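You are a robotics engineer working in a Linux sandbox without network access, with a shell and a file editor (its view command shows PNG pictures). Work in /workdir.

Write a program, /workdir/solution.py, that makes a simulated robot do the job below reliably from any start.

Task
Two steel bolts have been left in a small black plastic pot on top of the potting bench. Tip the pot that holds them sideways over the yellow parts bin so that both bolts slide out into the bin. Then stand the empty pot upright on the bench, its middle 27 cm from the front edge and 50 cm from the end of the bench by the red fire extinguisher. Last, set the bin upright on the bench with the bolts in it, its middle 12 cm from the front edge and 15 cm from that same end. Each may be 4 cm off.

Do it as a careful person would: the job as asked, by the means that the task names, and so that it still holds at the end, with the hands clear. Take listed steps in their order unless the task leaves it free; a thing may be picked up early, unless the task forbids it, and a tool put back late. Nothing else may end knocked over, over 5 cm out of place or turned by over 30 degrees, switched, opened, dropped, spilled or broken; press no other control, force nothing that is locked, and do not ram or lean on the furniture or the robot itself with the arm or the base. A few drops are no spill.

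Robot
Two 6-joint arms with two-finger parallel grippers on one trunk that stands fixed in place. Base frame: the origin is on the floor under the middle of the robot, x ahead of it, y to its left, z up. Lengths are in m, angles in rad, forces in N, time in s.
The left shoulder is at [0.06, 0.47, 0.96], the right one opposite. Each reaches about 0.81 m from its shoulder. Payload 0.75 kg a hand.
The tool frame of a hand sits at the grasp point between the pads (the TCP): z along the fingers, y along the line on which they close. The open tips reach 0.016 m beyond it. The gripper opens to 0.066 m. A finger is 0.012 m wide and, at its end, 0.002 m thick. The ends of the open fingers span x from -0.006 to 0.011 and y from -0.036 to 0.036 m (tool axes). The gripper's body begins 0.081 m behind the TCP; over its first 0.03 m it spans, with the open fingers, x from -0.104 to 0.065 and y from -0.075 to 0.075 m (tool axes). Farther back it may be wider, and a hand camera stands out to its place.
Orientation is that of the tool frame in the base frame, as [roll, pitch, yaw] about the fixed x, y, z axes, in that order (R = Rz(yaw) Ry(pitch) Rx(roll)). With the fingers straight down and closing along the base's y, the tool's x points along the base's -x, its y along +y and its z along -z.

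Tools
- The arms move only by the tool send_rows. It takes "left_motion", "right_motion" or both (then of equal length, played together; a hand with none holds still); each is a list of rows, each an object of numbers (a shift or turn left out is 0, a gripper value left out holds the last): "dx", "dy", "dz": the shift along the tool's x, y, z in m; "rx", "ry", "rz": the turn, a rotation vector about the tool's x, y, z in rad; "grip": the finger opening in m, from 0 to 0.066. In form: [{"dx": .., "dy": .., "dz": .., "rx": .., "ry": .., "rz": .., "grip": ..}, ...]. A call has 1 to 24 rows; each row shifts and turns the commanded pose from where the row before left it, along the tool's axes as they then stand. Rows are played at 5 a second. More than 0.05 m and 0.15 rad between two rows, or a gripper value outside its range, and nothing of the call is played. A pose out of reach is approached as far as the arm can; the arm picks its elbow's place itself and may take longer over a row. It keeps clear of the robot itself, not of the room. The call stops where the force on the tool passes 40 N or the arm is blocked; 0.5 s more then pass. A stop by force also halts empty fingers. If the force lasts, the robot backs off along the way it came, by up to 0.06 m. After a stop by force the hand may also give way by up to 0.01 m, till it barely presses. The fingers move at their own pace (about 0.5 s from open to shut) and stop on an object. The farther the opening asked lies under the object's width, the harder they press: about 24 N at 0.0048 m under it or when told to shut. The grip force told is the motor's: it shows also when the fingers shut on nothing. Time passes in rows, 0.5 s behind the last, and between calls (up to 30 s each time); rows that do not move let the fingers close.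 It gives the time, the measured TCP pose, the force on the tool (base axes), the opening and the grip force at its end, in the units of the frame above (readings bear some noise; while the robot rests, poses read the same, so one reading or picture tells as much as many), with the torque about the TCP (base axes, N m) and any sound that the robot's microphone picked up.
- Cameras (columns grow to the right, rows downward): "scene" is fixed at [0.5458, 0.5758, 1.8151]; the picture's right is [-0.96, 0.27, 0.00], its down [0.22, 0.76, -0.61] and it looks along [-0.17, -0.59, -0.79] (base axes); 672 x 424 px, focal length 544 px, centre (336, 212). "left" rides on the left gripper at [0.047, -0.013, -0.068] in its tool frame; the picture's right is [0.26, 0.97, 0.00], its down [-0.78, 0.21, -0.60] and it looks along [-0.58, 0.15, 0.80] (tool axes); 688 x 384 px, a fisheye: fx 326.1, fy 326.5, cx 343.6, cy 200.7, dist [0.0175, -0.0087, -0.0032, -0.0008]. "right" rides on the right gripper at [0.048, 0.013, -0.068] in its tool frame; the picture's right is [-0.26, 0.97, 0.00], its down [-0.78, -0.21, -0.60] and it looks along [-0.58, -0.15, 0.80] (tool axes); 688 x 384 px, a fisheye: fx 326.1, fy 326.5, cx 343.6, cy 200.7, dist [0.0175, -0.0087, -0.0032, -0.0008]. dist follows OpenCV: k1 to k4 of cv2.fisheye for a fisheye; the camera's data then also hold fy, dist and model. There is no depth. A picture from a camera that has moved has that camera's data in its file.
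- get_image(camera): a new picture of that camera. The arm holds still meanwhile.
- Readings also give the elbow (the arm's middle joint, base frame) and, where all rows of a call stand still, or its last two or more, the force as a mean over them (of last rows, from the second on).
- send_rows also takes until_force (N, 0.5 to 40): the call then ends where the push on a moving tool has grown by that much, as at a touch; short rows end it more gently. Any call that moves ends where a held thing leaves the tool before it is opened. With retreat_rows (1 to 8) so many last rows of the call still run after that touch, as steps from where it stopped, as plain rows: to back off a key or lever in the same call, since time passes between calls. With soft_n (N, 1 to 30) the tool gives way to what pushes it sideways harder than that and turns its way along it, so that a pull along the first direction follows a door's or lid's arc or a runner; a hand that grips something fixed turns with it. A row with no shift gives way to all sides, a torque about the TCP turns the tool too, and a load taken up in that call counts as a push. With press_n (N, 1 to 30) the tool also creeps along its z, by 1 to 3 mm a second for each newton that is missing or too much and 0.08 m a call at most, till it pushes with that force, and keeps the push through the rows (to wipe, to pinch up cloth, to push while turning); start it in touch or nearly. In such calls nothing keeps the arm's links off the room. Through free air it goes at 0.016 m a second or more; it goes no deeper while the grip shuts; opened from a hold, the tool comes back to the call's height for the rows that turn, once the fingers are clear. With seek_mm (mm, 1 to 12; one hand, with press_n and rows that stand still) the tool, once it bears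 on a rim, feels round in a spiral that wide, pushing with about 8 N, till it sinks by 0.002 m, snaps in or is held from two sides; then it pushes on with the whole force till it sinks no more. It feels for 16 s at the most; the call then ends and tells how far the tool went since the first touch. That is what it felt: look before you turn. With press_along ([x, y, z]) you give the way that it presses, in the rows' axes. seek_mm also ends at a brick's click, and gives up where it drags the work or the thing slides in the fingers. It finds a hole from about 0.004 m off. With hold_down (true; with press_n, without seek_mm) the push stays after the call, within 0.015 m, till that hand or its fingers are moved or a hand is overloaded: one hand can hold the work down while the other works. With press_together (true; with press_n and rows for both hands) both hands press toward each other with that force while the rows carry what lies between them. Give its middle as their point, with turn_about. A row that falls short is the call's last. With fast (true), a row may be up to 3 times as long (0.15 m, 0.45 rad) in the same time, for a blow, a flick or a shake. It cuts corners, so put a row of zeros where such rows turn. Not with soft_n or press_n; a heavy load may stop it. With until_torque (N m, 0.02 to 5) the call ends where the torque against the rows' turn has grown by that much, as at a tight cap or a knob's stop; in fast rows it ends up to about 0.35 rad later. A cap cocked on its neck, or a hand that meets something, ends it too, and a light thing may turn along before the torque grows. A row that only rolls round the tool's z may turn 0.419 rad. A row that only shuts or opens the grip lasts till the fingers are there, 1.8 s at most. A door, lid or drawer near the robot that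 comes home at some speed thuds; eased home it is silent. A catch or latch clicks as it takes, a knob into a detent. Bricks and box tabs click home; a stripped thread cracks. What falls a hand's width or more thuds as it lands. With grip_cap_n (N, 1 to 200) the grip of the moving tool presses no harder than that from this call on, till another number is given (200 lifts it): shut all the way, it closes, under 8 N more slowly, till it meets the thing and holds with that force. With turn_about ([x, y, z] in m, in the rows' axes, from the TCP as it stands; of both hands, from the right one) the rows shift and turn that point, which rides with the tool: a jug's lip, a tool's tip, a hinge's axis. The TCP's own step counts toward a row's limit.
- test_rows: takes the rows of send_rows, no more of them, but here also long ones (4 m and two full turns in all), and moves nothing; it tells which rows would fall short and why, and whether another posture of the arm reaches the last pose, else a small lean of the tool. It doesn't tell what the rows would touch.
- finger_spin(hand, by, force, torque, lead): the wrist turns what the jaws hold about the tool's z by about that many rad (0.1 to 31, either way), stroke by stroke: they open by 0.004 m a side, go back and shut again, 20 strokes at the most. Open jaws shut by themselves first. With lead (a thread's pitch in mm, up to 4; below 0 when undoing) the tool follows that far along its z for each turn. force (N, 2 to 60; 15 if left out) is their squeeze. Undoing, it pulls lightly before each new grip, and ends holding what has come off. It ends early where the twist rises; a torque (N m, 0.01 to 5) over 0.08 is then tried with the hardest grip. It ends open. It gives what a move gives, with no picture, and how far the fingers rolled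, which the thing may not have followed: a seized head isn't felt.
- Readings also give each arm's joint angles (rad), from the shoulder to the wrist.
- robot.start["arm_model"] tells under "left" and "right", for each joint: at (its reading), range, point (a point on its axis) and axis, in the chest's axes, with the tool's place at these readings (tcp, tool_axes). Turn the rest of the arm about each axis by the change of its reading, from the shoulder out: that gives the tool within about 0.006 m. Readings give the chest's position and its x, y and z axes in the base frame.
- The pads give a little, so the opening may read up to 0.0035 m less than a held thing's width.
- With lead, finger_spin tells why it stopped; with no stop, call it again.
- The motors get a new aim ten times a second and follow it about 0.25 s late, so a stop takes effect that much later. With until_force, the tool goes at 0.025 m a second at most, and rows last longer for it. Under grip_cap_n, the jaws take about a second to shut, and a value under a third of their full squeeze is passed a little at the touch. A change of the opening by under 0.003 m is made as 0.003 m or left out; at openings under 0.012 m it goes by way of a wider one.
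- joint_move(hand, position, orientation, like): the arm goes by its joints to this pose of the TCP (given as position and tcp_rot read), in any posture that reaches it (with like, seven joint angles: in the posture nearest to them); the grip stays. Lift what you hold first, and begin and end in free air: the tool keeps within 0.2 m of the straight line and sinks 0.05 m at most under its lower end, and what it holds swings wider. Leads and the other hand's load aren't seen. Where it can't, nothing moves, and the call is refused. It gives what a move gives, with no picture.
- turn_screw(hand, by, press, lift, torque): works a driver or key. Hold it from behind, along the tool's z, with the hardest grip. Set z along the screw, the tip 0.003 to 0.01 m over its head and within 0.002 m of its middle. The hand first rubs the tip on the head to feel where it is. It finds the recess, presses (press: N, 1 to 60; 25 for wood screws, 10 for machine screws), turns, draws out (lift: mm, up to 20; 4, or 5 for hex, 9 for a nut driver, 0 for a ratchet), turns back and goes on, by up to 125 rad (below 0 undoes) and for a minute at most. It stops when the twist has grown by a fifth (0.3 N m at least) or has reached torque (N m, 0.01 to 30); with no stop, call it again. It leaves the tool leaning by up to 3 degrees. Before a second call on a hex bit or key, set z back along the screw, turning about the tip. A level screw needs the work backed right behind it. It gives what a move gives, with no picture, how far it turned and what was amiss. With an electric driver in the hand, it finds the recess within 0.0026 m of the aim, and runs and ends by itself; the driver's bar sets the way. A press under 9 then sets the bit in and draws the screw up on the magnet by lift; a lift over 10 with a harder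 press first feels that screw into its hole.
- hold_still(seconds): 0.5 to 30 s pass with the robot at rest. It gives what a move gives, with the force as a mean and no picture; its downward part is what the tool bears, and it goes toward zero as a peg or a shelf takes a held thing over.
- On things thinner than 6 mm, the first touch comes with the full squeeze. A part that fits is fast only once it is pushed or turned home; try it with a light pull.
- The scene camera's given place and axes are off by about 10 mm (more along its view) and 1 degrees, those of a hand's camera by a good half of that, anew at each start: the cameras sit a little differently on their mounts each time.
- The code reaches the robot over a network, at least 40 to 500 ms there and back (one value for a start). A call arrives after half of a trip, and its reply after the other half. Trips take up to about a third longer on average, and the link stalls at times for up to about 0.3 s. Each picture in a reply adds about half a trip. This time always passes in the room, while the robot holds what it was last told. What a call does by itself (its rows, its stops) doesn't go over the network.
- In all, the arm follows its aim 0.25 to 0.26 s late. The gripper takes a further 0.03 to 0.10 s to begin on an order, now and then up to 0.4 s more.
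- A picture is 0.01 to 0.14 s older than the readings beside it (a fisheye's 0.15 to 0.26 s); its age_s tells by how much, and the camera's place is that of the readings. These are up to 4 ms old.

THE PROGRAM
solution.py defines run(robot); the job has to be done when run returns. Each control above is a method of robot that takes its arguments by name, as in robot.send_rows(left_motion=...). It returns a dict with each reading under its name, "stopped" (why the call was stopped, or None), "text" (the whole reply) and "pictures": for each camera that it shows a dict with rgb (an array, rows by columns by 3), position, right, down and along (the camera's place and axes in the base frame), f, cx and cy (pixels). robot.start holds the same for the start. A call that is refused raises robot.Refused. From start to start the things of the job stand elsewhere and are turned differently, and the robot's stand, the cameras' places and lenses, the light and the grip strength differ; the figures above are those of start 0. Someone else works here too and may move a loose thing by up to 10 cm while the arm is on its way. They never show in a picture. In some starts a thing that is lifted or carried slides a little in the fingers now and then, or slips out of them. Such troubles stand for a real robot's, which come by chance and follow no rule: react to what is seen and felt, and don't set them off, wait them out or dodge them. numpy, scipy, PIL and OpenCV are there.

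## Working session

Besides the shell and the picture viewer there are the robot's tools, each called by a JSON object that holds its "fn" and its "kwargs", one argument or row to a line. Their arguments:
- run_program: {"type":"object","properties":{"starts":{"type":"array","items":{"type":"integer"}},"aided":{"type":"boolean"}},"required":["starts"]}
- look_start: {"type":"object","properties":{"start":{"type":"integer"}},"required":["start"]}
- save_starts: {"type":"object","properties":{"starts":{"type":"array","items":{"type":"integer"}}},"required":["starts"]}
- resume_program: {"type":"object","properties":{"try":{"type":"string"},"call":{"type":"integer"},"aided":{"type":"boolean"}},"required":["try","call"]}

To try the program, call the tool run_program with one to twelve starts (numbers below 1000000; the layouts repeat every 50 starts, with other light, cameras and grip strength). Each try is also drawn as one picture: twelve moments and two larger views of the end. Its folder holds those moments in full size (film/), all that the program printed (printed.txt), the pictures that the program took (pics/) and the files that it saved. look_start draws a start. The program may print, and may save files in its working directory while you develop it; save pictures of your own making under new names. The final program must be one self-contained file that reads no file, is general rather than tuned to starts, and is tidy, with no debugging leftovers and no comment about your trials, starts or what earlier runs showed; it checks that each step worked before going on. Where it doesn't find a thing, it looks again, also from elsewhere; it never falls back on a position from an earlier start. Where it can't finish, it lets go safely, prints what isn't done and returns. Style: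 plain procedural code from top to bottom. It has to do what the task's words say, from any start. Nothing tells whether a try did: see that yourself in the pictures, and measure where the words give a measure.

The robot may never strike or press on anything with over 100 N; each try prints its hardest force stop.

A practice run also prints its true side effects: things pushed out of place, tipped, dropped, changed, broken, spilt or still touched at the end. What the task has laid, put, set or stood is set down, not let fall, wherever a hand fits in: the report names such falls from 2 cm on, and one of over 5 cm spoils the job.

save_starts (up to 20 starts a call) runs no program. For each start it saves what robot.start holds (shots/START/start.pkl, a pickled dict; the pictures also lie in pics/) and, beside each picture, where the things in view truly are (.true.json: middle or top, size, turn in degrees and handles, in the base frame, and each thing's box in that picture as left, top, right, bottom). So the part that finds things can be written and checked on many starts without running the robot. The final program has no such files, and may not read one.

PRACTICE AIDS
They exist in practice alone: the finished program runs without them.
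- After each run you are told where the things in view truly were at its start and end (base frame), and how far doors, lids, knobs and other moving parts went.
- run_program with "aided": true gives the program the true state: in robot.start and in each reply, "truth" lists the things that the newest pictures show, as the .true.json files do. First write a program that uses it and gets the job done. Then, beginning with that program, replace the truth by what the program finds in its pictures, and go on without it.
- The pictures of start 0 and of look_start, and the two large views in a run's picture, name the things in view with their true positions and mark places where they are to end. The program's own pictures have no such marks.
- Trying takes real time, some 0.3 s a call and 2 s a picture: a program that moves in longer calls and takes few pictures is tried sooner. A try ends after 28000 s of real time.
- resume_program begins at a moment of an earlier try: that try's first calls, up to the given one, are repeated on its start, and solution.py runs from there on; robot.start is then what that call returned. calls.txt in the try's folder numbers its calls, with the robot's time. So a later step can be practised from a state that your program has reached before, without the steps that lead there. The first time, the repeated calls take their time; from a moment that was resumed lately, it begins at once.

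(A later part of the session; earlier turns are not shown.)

```bash
cd /workdir; cat dev/p3_main.py; cat dev/hv.py
```

```text
# ---------------------------------------------------------------- finding the bench and the things

def look_down(job, hands, spot, height, headings=np.arange(12) * np.pi / 6):
    """A picture from straight above a spot, by the first hand that reaches there; None if neither does."""
    for hand in hands:
        arm = job["arms"][hand]
        joints = inverse(arm, job["aim"][hand])[0]
        options = []
        for heading, slant in itertools.product(headings, np.radians([26, 42])):
            rotation = turn("z", heading) @ turn("y", -slant) @ turn("x", np.pi)
            tool = pose(rotation, np.append(spot, BENCH_HEIGHT + height) - rotation @ job["lens"][hand][:3, 3])
            value = min(ease(arm, tool[None]), 0.25)
            if value > 0.1:
                options.append((value - 0.3 * slant - 0.02 * np.abs(inverse(arm, tool)[0] - joints).max(), tool))
        if options:
            tool = max(options, key=lambda option: option[0])[1]
            call_up(job, hand, tool)
            return snap(job, hand)
    return None


def overview(job):
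    """What the scene camera shows clearly with both arms out of the way: the bench's corner, the pot, the bin."""
    park(job, HANDS)
    picture = snap(job, "scene")
    found = {shape["name"]: detect(picture, shape, *SEARCH_AREA) for shape in (POT, BIN)}
    found["corner"] = find_corner(picture, *CORNER_AREA)
    return {name: value for name, (value, share) in found.items() if share > 0.45}


def measure_corner(job):
    """Find the bench's front right corner with the right hand's camera."""
    low, high = np.array(CORNER_AREA)
    spots = [low + part * (high - low) for part in ([0.5, 0.5], [0.5, 0.8], [0.8, 0.4], [0.3, 0.3])]
    if "corner" in job["view"]:
        spots.insert(0, job["view"]["corner"])
    for spot in spots:
        for _ in range(3):
            picture = look_down(job, ["right"], spot + 0.02, 0.23, np.radians(np.arange(15, 76, 10)))
            corner, share = (None, 0.0) if picture is None else find_corner(picture, spot - 0.13, spot + 0.13)
            if share < 0.4:
                break
            if np.linalg.norm(corner - spot) < 0.035:
                job["corner"] = corner
                return
            spot = corner
    raise Unfinished("the bench's corner by the fire extinguisher wasn't found")


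def measure_thing(job, shape):
    """Find the pot or the bin with a hand's camera: where it was last seen, or else anywhere on the bench."""
    name = shape["name"]
    spots = [known[name][:2, 3] for known in (job["view"], job) if name in known]
    spots += [job["corner"] + [x, y] for x in (0.14, 0.3) for y in (0.55, 0.35, 0.15)]
    for spot in spots:
        for _ in range(3):
            hands = HANDS if spot[1] > -0.08 else HANDS[::-1]
            picture = look_down(job, hands, spot, 0.29)
            low = np.maximum(spot - 0.16, job["corner"])
            frame, share = (None, 0.0) if picture is None else detect(picture, shape, low, spot + 0.16)
            if share < 0.45:
                break
            if np.linalg.norm(frame[:2, 3] - spot) < 0.045:
                job[name] = standing(shape, frame[:2, 3], bearing(frame[:3, 0]))
                job["steel"][name] = glint(picture, frame) if shape is POT else 0.0
                return
            spot = frame[:2, 3]
    raise Unfinished(f"the {name} wasn't found standing on the bench")


def displacement(shape, first, second):
    """How far apart two poses of a standing thing are, counting a turn of the bin by its ends."""
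    spin = wrapped(2 * (bearing(first[:3, 0]) - bearing(second[:3, 0]))) / 2
    return np.linalg.norm(first[:2, 3] - second[:2, 3]) + shape["rim"][1] * abs(spin)


def take_stock(job, handled):
    """Measure the things just handled and any others that have moved, till the scene camera shows all at rest."""
    for _ in range(4):
        before, job["view"] = job["view"], overview(job)
        for shape in (BIN, POT):
            old, new = before.get(shape["name"]), job["view"].get(shape["name"])
            if shape not in handled and old is not None and (new is None or displacement(shape, old, new) > 0.012):
                handled = handled + [shape]
        if not handled:
            return
        for shape in handled:
            measure_thing(job, shape)
        handled = []


def goal(job, shape, place):
    """Where a thing is to stand: by the hands' measures, averaged with the scene camera's where it has one."""
    name, view = shape["name"], job["view"]
    if name in view and "corner" in view:
        difference = job[name][:2, 3] - job["corner"] - (view[name][:2, 3] - view["corner"])
        if np.linalg.norm(difference) < 0.05:
            return job["corner"] + place + difference / 2
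    return job["corner"] + place


def misplacement(job, shape, place):
    return np.linalg.norm(job[shape["name"]][:2, 3] - goal(job, shape, place))


# ---------------------------------------------------------------- taking up and setting down

def sight(job, hand, shape, allowance):
    """Correct the pose of the thing under the hand from the hand's picture."""
    name = shape["name"]
    old = job[name]
    frame, share = detect(snap(job, hand), shape, old[:2, 3] - 0.05, old[:2, 3] + 0.05)
    if share < 0.3 or displacement(shape, old, frame) > allowance:
        raise Setback(f"the {name} isn't where it was")
    spin = wrapped(2 * (bearing(frame[:3, 0]) - bearing(old[:3, 0]))) / 2 if shape is BIN else 0.0
    job[name] = standing(shape, frame[:2, 3], bearing(old[:3, 0]) + spin)
    job[name][2, 3] += np.clip(frame[2, 3] - job[name][2, 3], -0.018, 0.018)


def take(job, hand, shape, hold):
    """Come down on a thing's wall with open fingers, looking on the way, and pinch it."""
    name = shape["name"]
    call_up(job, hand, raised(job[name] @ hold, HOVER))
    offset = np.zeros(3)
    stages = ((0.055, 0.035), (0.0, 0.022), (0.0, 0.015)) if shape is POT else ((0.065, 0.04), (0.0, 0.03))
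    for height, allowance in stages:
        sight(job, hand, shape, allowance)
        target = raised(job[name] @ hold, height)
        if height or np.linalg.norm(measured(job, hand)[:3, 3] - target[:3, 3]) > 0.003:
            follow(job, hand, shifted(target, offset), stride=0.02)
            offset = home_in(job, hand, target, 0.006 if height else 0.003)
    job["load"] = {"hand": hand, "shape": shape, "hold": hold}
    set_grip(job, hand, 0.0)


def lift(job, hand, height):
    """Raise what the hand holds by a height. Gives how far the arm hangs below its aim."""
    target = raised(measured(job, hand), height)
    follow(job, hand, raised(job["aim"][hand], height + 0.015), stride=0.02)
    return max(home_in(job, hand, target, 0.008, 1)[2], 0.0)


def check_hold(job):
    """Measure how the pot sits in the fingers."""
    hold, share = find_held_pot(snap(job, "left"), job["load"]["hold"])
    if share > 0.3 and abs(np.linalg.norm(hold[:2, 3]) - POT["rim"][2]) < 0.022:
        job["load"]["hold"] = hold
    return job["load"]["hold"]


def release(job, hand):
    job["load"] = None
    set_grip(job, hand, 0.04)
    follow(job, hand, raised(job["aim"][hand], 0.07), stride=0.015)


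def set_down(job, hand):
    """Lower what the hand holds till the bench bears it, and let go."""
    free_force = 15.0
    for _ in range(20):
        height = measured(job, hand)[2, 3]
        follow(job, hand, raised(job["aim"][hand], -0.008), stride=0.004)
        sunk, force = height - measured(job, hand)[2, 3], job["reading"][hand + "_contact_force"][2]
        if sunk < 0.003 and force > free_force + 3:
            break
        if sunk > 0.005:
            free_force = force
    follow(job, hand, raised(job["aim"][hand], 0.008), stride=0.004)
    release(job, hand)


def stand_pot(job, place):
    """Carry the held pot to a place and stand it there upright."""
    hold = job["load"]["hold"]
    for last in (False, True):
        value, frame = pot_stations(job, place, hold, job["aim"]["left"])[0]
        if value <= -1:
            raise Setback("the pot can't be carried to its place")
        path = pot_transit(job, hold, job["aim"]["left"], raised(frame @ hold, CARRY_HEIGHT))
        follow(job, "left", raised(path, np.linspace(0, 0.01, len(path))), stride=0.035, twist=0.12)
        if not last:
            hold = check_hold(job)
    target = raised(frame @ hold, 0.03)
    follow(job, "left", target, stride=0.025)
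    home_in(job, "left", target, 0.006)
    set_down(job, "left")


def let_go(job):
    """After a setback: stand down what a hand still holds, and free the fingers."""
    for attempt in range(3):
        try:
            load = job["load"]
            if load and not pinching(job, load["hand"]):
                release(job, load["hand"])
            elif load and load["shape"] is POT and attempt < 2:
                places = [job["pot"][:2, 3], job["corner"] + POT_PLACE, job["corner"] + [0.12, 0.6]]
                stand_pot(job, max(places, key=lambda place: min(pot_room(job, place), 0.04)))
            elif load:
                set_down(job, load["hand"])
            park(job, HANDS)
            return
        except Setback as trouble:
            print("Setback:", trouble)


# ---------------------------------------------------------------- the steps of the job

def move_bin(job, hands, place):
    """Carry the bin, upright and just above the bench, to a place."""
    (value, hold, frame), hand = max(((plan_bin_move(job, hand, place), hand) for hand in hands),
                                     key=lambda option: option[0][0])
    if value <= 0:
        raise Unfinished("no hand can get a hold on the bin")
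    take(job, hand, BIN, hold)
    frame[2, 3] = job["bin"][2, 3]
    sag = lift(job, hand, BIN_LIFT)
    follow(job, hand, slide_path(job["bin"], frame, BIN_LIFT + sag) @ hold, stride=0.025, twist=0.1)
    home_in(job, hand, raised(frame @ hold, BIN_LIFT), 0.006)
    set_down(job, hand)


def make_room(job, place, last_tilt):
    """Move the bin to the middle of the bench if it is out of reach for tipping, or in the pot's way."""
    best = (outlook(job, place, last_tilt), None, None)
    if best[0] > 0.15:
        return
    for hand, y in itertools.product(HANDS, (-0.06, -0.03, 0.0, 0.03)):
        middle = np.array([job["corner"][0] + 0.115, y])
        value, _, frame = plan_bin_move(job, hand, middle)
        if value > 0:
            value = min(value + 0.1, outlook(dict(job, bin=frame), place, last_tilt)) - 0.03
            best = max(best, (value, hand, middle), key=lambda option: option[0])
    if best[1]:
        move_bin(job, [best[1]], best[2])
        take_stock(job, [BIN])


def check_bin_stays(job):
    """Make sure from the scene camera that the bin, which the pot hides from the hand, hasn't been moved."""
    before = job["view"].get("bin")
    if before is None:
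        return
    picture = snap(job, "scene")
    frame, share = detect(picture, BIN, before[:2, 3] - 0.13, before[:2, 3] + 0.13)
    if share > 0.2 and displacement(BIN, before, frame) > 0.018 \
            and match(picture, BIN, frame) > match(picture, BIN, before) + 0.1:
        job["bin"] = standing(BIN, job["bin"][:2, 3] + frame[:2, 3] - before[:2, 3], bearing(frame[:3, 0]))
        raise Setback("the bin has been moved")


def tip_pot(job, sag, last_tilt):
    """Bring the lifted pot over the bin, tip it slowly past the level and tip it back."""
    hold = check_hold(job)
    value, approach, path = plan_tipping(job, hold, raised(job["aim"]["left"], -sag), last_tilt)
    if value <= 0:
        raise Setback("the pot can't be tipped over the bin with this hold")
    check_bin_stays(job)
    follow(job, "left", raised(approach, sag), stride=0.035, twist=0.12)
    check_bin_stays(job)
    follow(job, "left", raised(path[:3], sag), twist=0.06)
    path = shifted(path, home_in(job, "left", path[2], 0.006))
    check_bin_stays(job)
    follow(job, "left", path[3:], twist=0.035)
    job["reading"] = job["robot"].hold_still(seconds=1.0)
    job["tips"] += 1
    follow(job, "left", path[::-1])


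def move_pot(job, last_tilt):
    """Take the pot, tip it over the bin if a tilt is given, and stand it at its place."""
    make_room(job, goal(job, POT, POT_PLACE), last_tilt)
    place = goal(job, POT, POT_PLACE)
    value, hold, frame = plan_pot_move(job, place, last_tilt)
    if value <= 0 or pot_room(job, place) < 0.005:
        raise Unfinished("the left hand can't get the pot to where it has to go")
    job["pot"] = frame
    take(job, "left", POT, hold)
    sag = lift(job, "left", CARRY_HEIGHT)
    if last_tilt:
        tip_pot(job, sag, last_tilt)
    stand_pot(job, place)


def steps_left(job, tolerance):
    """The steps of the job that the latest measures don't show as done, in their order."""
    done = {TIP: job["tips"] > 0 and job["steel"]["pot"] < 0.15,
            STAND: misplacement(job, POT, POT_PLACE) < tolerance,
            SET: misplacement(job, BIN, BIN_PLACE) < tolerance}
    return [step for step in done if not done[step]]


def do_step(job, step):
    """Try a step once, and measure what has come of it."""
    try:
        if step == SET:
            move_bin(job, HANDS[::-1], goal(job, BIN, BIN_PLACE))
        else:
            move_pot(job, np.radians(140 if job["tips"] else 125) if step == TIP else None)
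        handled = {TIP: [POT, BIN], STAND: [POT], SET: [BIN]}[step]
    except Setback as trouble:
        print("Setback:", trouble)
        let_go(job)
        handled = [POT, BIN]
    take_stock(job, handled)


def run(robot):
    start = robot.start
    job = {"robot": robot, "reading": start, "load": None, "tips": 0, "steel": {},
           "arms": {hand: arm_geometry(start, hand) for hand in HANDS},
           "mount": {hand: (0.42, np.zeros(3)) for hand in HANDS}}
    job["aim"] = {hand: measured(job, hand) for hand in HANDS}
    job["lens"] = {hand: np.linalg.inv(job["aim"][hand]) @ camera_pose(start["pictures"][hand]) for hand in HANDS}
    left = [TIP, STAND, SET]
    try:
        job["view"] = overview(job)
        measure_corner(job)
        take_stock(job, [BIN, POT])
        for attempt in range(10):
            left = steps_left(job, 0.02 if attempt < 6 else 0.03)
            if not left:
                break
            do_step(job, left[0])
        left = steps_left(job, 0.03)
    except (Setback, Unfinished, robot.Refused) as trouble:
        print("Giving up:", trouble)
    let_go(job)
    print("Not done: " + "; ".join(left) if left else "Done: the bolts are in the bin, pot and bin stand at their places.")
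import pickle,glob,sys
exec(open('/workdir/dev/p0_head.py').read()+open('/workdir/dev/p1_see.py').read())
np.set_printoptions(precision=3,suppress=True,linewidth=220)
NAME={'pot':'nursery pot','bin':'parts bin'}
def logs(pat):
    for f in sorted(glob.glob(f'/workdir/runs/{pat}/log.pkl')): yield f.split('/')[-2],pickle.load(open(f,'rb'))
def pic_of(e,cam=None):
    cam=cam or list(e['pictures'])[0];p=dict(e['pictures'][cam]);p['rgb']=cv2.imdecode(p['rgb'],1);p.update(colour_layers(p));return p
def truth(log,n,shape):
    for e in log[n::-1]:
        for x in e['truth'] or []:
            if x['name']==NAME[shape['name']]: return x
def tframe(x,shape): return pose(turn('z',np.radians(x['yaw'])),np.array(x['centre'])+[0,0,shape['height']/2])
def draw(p,shape,frame,col=(0,255,0),im=None):
    im=p['rgb'][...,::-1].copy() if im is None else im
    for pts in (outline(shape['rim'],0.)[0],silhouette(shape,frame,p['position'])[0]):
        u,v=project(p,carried(frame,pts))
        for a,b in zip(u,v):
            if abs(a)<2000 and abs(b)<2000: cv2.circle(im,(int(round(a)),int(round(b))),1,col,-1)
    return im
def sheet(ims,cols,k=1.0,out='/tmp/r.png'):
    o=[]
    for im,txt in ims:
        c=np.zeros((424 if any(i.shape[0]>384 for i,_ in ims) else 384,688,3),np.uint8);c[:im.shape[0],:im.shape[1]]=im;c=cv2.resize(c,None,fx=k,fy=k,interpolation=cv2.INTER_AREA);cv2.putText(c,txt,(3,13),0,0.45,(0,255,255),1);o.append(c)
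    while len(o)%cols:o.append(o[0]*0)
    cv2.imwrite(out,np.vstack([np.hstack(o[i:i+cols]) for i in range(0,len(o),cols)]))
```

{"fn": "run_program", "kwargs": {
  "starts": [52,67,71,3,22,24,31,0],
  "aided": true
}}

```text
start 52: the program ran to its end; ended at 146 s after 92 calls; force stops 0; side effects: none; picture: runs/013_start52/film.png
truly, at the start (base frame, m): nursery pot middle [0.412, 0.132, 0.926], turned 0.0 degrees; parts bin middle [0.421, -0.037, 0.917], turned 4.0 degrees; medium hex bolt middle [0.411, 0.135, 0.893], turned 26.0 degrees; medium hex bolt middle [0.416, 0.14, 0.902], turned -24.0 degrees; potting bench top top [0.58, 0.67, 0.88], turned 0.0 degrees; measuring jug middle [0.39, 0.55, 0.952], turned -90.0 degrees; funnel middle [0.55, 0.39, 0.942], turned 0.0 degrees; clay pot middle [0.38, 0.75, 0.927], turned 0.0 degrees; plant food cap middle [0.67, 0.53, 1.038], turned -90.0 degrees; plant food bottle middle [0.67, 0.53, 0.955], turned -90.0 degrees
truly, at the end (base frame, m): nursery pot middle [0.537, 0.101, 0.927], turned -5.0 degrees; parts bin middle [0.382, -0.245, 0.917], turned 7.0 degrees; medium hex bolt middle [0.347, -0.208, 0.89], turned -58.0 degrees; medium hex bolt middle [0.376, -0.195, 0.889], turned -96.0 degrees; funnel middle [0.55, 0.39, 0.942], turned 0.0 degrees
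Done: the bolts are in the bin, pot and bin stand at their places.
corner [ 0.262 -0.398] tips 1 steel {'bin': 0.0, 'pot': 0.05}

start 67: the program ran to its end; ended at 152 s after 84 calls; force stops 0; side effects: none; picture: runs/013_start67/film.png
truly, at the start (base frame, m): nursery pot middle [0.412, 0.202, 0.926], turned 0.0 degrees; parts bin middle [0.409, -0.018, 0.917], turned -89.0 degrees; medium hex bolt middle [0.411, 0.205, 0.893], turned 26.0 degrees; medium hex bolt middle [0.416, 0.21, 0.902], turned -24.0 degrees; measuring jug middle [0.39, 0.65, 0.952], turned -90.0 degrees; funnel middle [0.55, 0.49, 0.942], turned 0.0 degrees; plant food cap middle [0.67, 0.63, 1.038], turned -90.0 degrees
truly, at the end (base frame, m): nursery pot middle [0.545, 0.204, 0.927], turned 20.0 degrees; parts bin middle [0.401, -0.143, 0.917], turned -87.0 degrees; medium hex bolt middle [0.359, -0.146, 0.89], turned -49.0 degrees; medium hex bolt middle [0.379, -0.18, 0.888], turned 16.0 degrees
Done: the bolts are in the bin, pot and bin stand at their places.
corner [ 0.263 -0.299] tips 1 steel {'bin': 0.0, 'pot': 0.04}

start 71: the program ran to its end; ended at 213 s after 120 calls; force stops 0; side effects: none; picture: runs/013_start71/film.png
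truly, at the start (base frame, m): nursery pot middle [0.37, 0.203, 0.926], turned 0.0 degrees; parts bin middle [0.354, -0.056, 0.917], turned 176.0 degrees; medium hex bolt middle [0.369, 0.206, 0.893], turned 26.0 degrees; medium hex bolt middle [0.374, 0.211, 0.902], turned -24.0 degrees; potting bench top top [0.58, 0.72, 0.88], turned 0.0 degrees; measuring jug middle [0.39, 0.6, 0.952], turned -90.0 degrees; funnel middle [0.55, 0.44, 0.942], turned 0.0 degrees; plant food cap middle [0.67, 0.58, 1.038], turned -90.0 degrees; clay pot middle [0.38, 0.8, 0.927], turned 0.0 degrees; plant food bottle middle [0.67, 0.58, 0.955], turned -90.0 degrees
truly, at the end (base frame, m): nursery pot middle [0.547, 0.156, 0.927], turned 16.0 degrees; parts bin middle [0.389, -0.21, 0.917], turned 164.0 degrees; medium hex bolt middle [0.388, -0.203, 0.889], turned -179.0 degrees; medium hex bolt middle [0.383, -0.156, 0.89], turned -59.0 degrees
Done: the bolts are in the bin, pot and bin stand at their places.
corner [ 0.271 -0.363] tips 1 steel {'bin': 0.0, 'pot': 0.02}

start 3: the program ran to its end; ended at 204 s after 109 calls; force stops 0; side effects: none; picture: runs/013_start3/film.png
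truly, at the start (base frame, m): nursery pot middle [0.462, 0.303, 0.926], turned 0.0 degrees; parts bin middle [0.484, 0.119, 0.917], turned 43.0 degrees; medium hex bolt middle [0.461, 0.306, 0.893], turned 26.0 degrees; medium hex bolt middle [0.466, 0.311, 0.902], turned -24.0 degrees
truly, at the end (base frame, m): nursery pot middle [0.593, 0.202, 0.927], turned -3.0 degrees; parts bin middle [0.45, -0.156, 0.917], turned 13.0 degrees; medium hex bolt middle [0.415, -0.095, 0.91], turned -42.0 degrees; medium hex bolt middle [0.45, -0.144, 0.892], turned 114.0 degrees; measuring jug middle [0.44, 0.65, 0.952], turned -90.0 degrees; funnel middle [0.6, 0.49, 0.942], turned 0.0 degrees
Done: the bolts are in the bin, pot and bin stand at their places.
corner [ 0.324 -0.306] tips 1 steel {'bin': 0.0, 'pot': 0.03}

start 22: the program ran to its end; ended at 158 s after 89 calls; force stops 0; side effects: none; picture: runs/013_start22/film.png
truly, at the start (base frame, m): nursery pot middle [0.462, 0.31, 0.926], turned 0.0 degrees; parts bin middle [0.499, 0.124, 0.917], turned 9.0 degrees; medium hex bolt middle [0.461, 0.313, 0.893], turned 26.0 degrees; medium hex bolt middle [0.466, 0.318, 0.902], turned -24.0 degrees; potting bench top top [0.63, 0.77, 0.88], turned 0.0 degrees
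truly, at the end (base frame, m): nursery pot middle [0.638, 0.187, 0.927], turned -23.0 degrees; parts bin middle [0.436, 0.01, 0.917], turned 10.0 degrees; medium hex bolt middle [0.402, 0.064, 0.888], turned -58.0 degrees; medium hex bolt middle [0.426, 0.072, 0.89], turned 131.0 degrees; measuring jug middle [0.44, 0.65, 0.952], turned -90.0 degrees; funnel middle [0.6, 0.49, 0.942], turned 0.0 degrees
Giving up: the pot wasn't found standing on the bench
Not done: tip both bolts from the pot into the bin; stand the pot at its place; set the bin at its place
corner [ 0.32  -0.307] tips 1 steel {'bin': 0.0, 'pot': 0.66}

start 24: the program ran to its end; ended at 175 s after 93 calls; force stops 0; side effects: none; picture: runs/013_start24/film.png
truly, at the start (base frame, m): nursery pot middle [0.512, 0.239, 0.926], turned 0.0 degrees; parts bin middle [0.532, 0.061, 0.917], turned 89.0 degrees; medium hex bolt middle [0.511, 0.242, 0.893], turned 26.0 degrees; medium hex bolt middle [0.516, 0.247, 0.902], turned -24.0 degrees; measuring jug middle [0.49, 0.6, 0.952], turned -90.0 degrees; funnel middle [0.65, 0.44, 0.942], turned 0.0 degrees; clay pot middle [0.48, 0.8, 0.927], turned 0.0 degrees
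truly, at the end (base frame, m): nursery pot middle [0.64, 0.144, 0.927], turned -74.0 degrees; parts bin middle [0.483, -0.028, 0.917], turned 91.0 degrees; medium hex bolt middle [0.505, -0.014, 0.892], turned -142.0 degrees; medium hex bolt middle [0.54, -0.052, 0.892], turned -151.0 degrees; funnel middle [0.65, 0.44, 0.942], turned 0.0 degrees
Giving up: the pot wasn't found standing on the bench
Not done: tip both bolts from the pot into the bin; stand the pot at its place; set the bin at its place
corner [ 0.364 -0.352] tips 1 steel {'bin': 0.0, 'pot': 0.57}

start 31: the program ran to its end; ended at 273 s after 152 calls; force stops 0; side effects: none; picture: runs/013_start31/film.png
truly, at the start (base frame, m): nursery pot middle [0.462, 0.122, 0.926], turned 0.0 degrees; parts bin middle [0.46, -0.16, 0.917], turned -95.0 degrees; medium hex bolt middle [0.461, 0.125, 0.893], turned 26.0 degrees; medium hex bolt middle [0.466, 0.13, 0.902], turned -24.0 degrees; potting bench top top [0.63, 0.67, 0.88], turned 0.0 degrees; measuring jug middle [0.44, 0.55, 0.952], turned -90.0 degrees; funnel middle [0.6, 0.39, 0.942], turned 0.0 degrees; clay pot middle [0.43, 0.75, 0.927], turned 0.0 degrees; plant food cap middle [0.72, 0.53, 1.038], turned -90.0 degrees
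truly, at the end (base frame, m): nursery pot middle [0.592, 0.102, 0.927], turned 4.0 degrees; parts bin middle [0.44, -0.236, 0.917], turned -99.0 degrees; medium hex bolt middle [0.373, -0.225, 0.892], turned 103.0 degrees; medium hex bolt middle [0.418, -0.254, 0.892], turned -147.0 degrees; funnel middle [0.6, 0.39, 0.942], turned 0.0 degrees
Setback: the pot can't be tipped over the bin with this hold
Done: the bolts are in the bin, pot and bin stand at their places.
corner [ 0.317 -0.402] tips 1 steel {'bin': 0.0, 'pot': 0.02}

start 0: the program ran to its end; ended at 213 s after 117 calls; force stops 0; side effects: none; picture: runs/013_start0/film.png
truly, at the start (base frame, m): nursery pot middle [0.493, 0.203, 0.926], turned 0.0 degrees; parts bin middle [0.482, -0.075, 0.917], turned 131.0 degrees; medium hex bolt middle [0.492, 0.206, 0.893], turned 26.0 degrees; medium hex bolt middle [0.497, 0.211, 0.902], turned -24.0 degrees; potting bench top top [0.63, 0.72, 0.88], turned 0.0 degrees; measuring jug middle [0.44, 0.6, 0.952], turned -90.0 degrees; funnel middle [0.6, 0.44, 0.942], turned 0.0 degrees; clay pot middle [0.43, 0.8, 0.927], turned 0.0 degrees
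truly, at the end (base frame, m): nursery pot middle [0.594, 0.146, 0.927], turned -23.0 degrees; parts bin middle [0.442, -0.196, 0.917], turned 131.0 degrees; medium hex bolt middle [0.428, -0.195, 0.892], turned -4.0 degrees; medium hex bolt middle [0.414, -0.226, 0.89], turned 67.0 degrees; funnel middle [0.6, 0.44, 0.942], turned 0.0 degrees
Done: the bolts are in the bin, pot and bin stand at their places.
corner [ 0.316 -0.347] tips 1 steel {'bin': 0.0, 'pot': 0.03}
```

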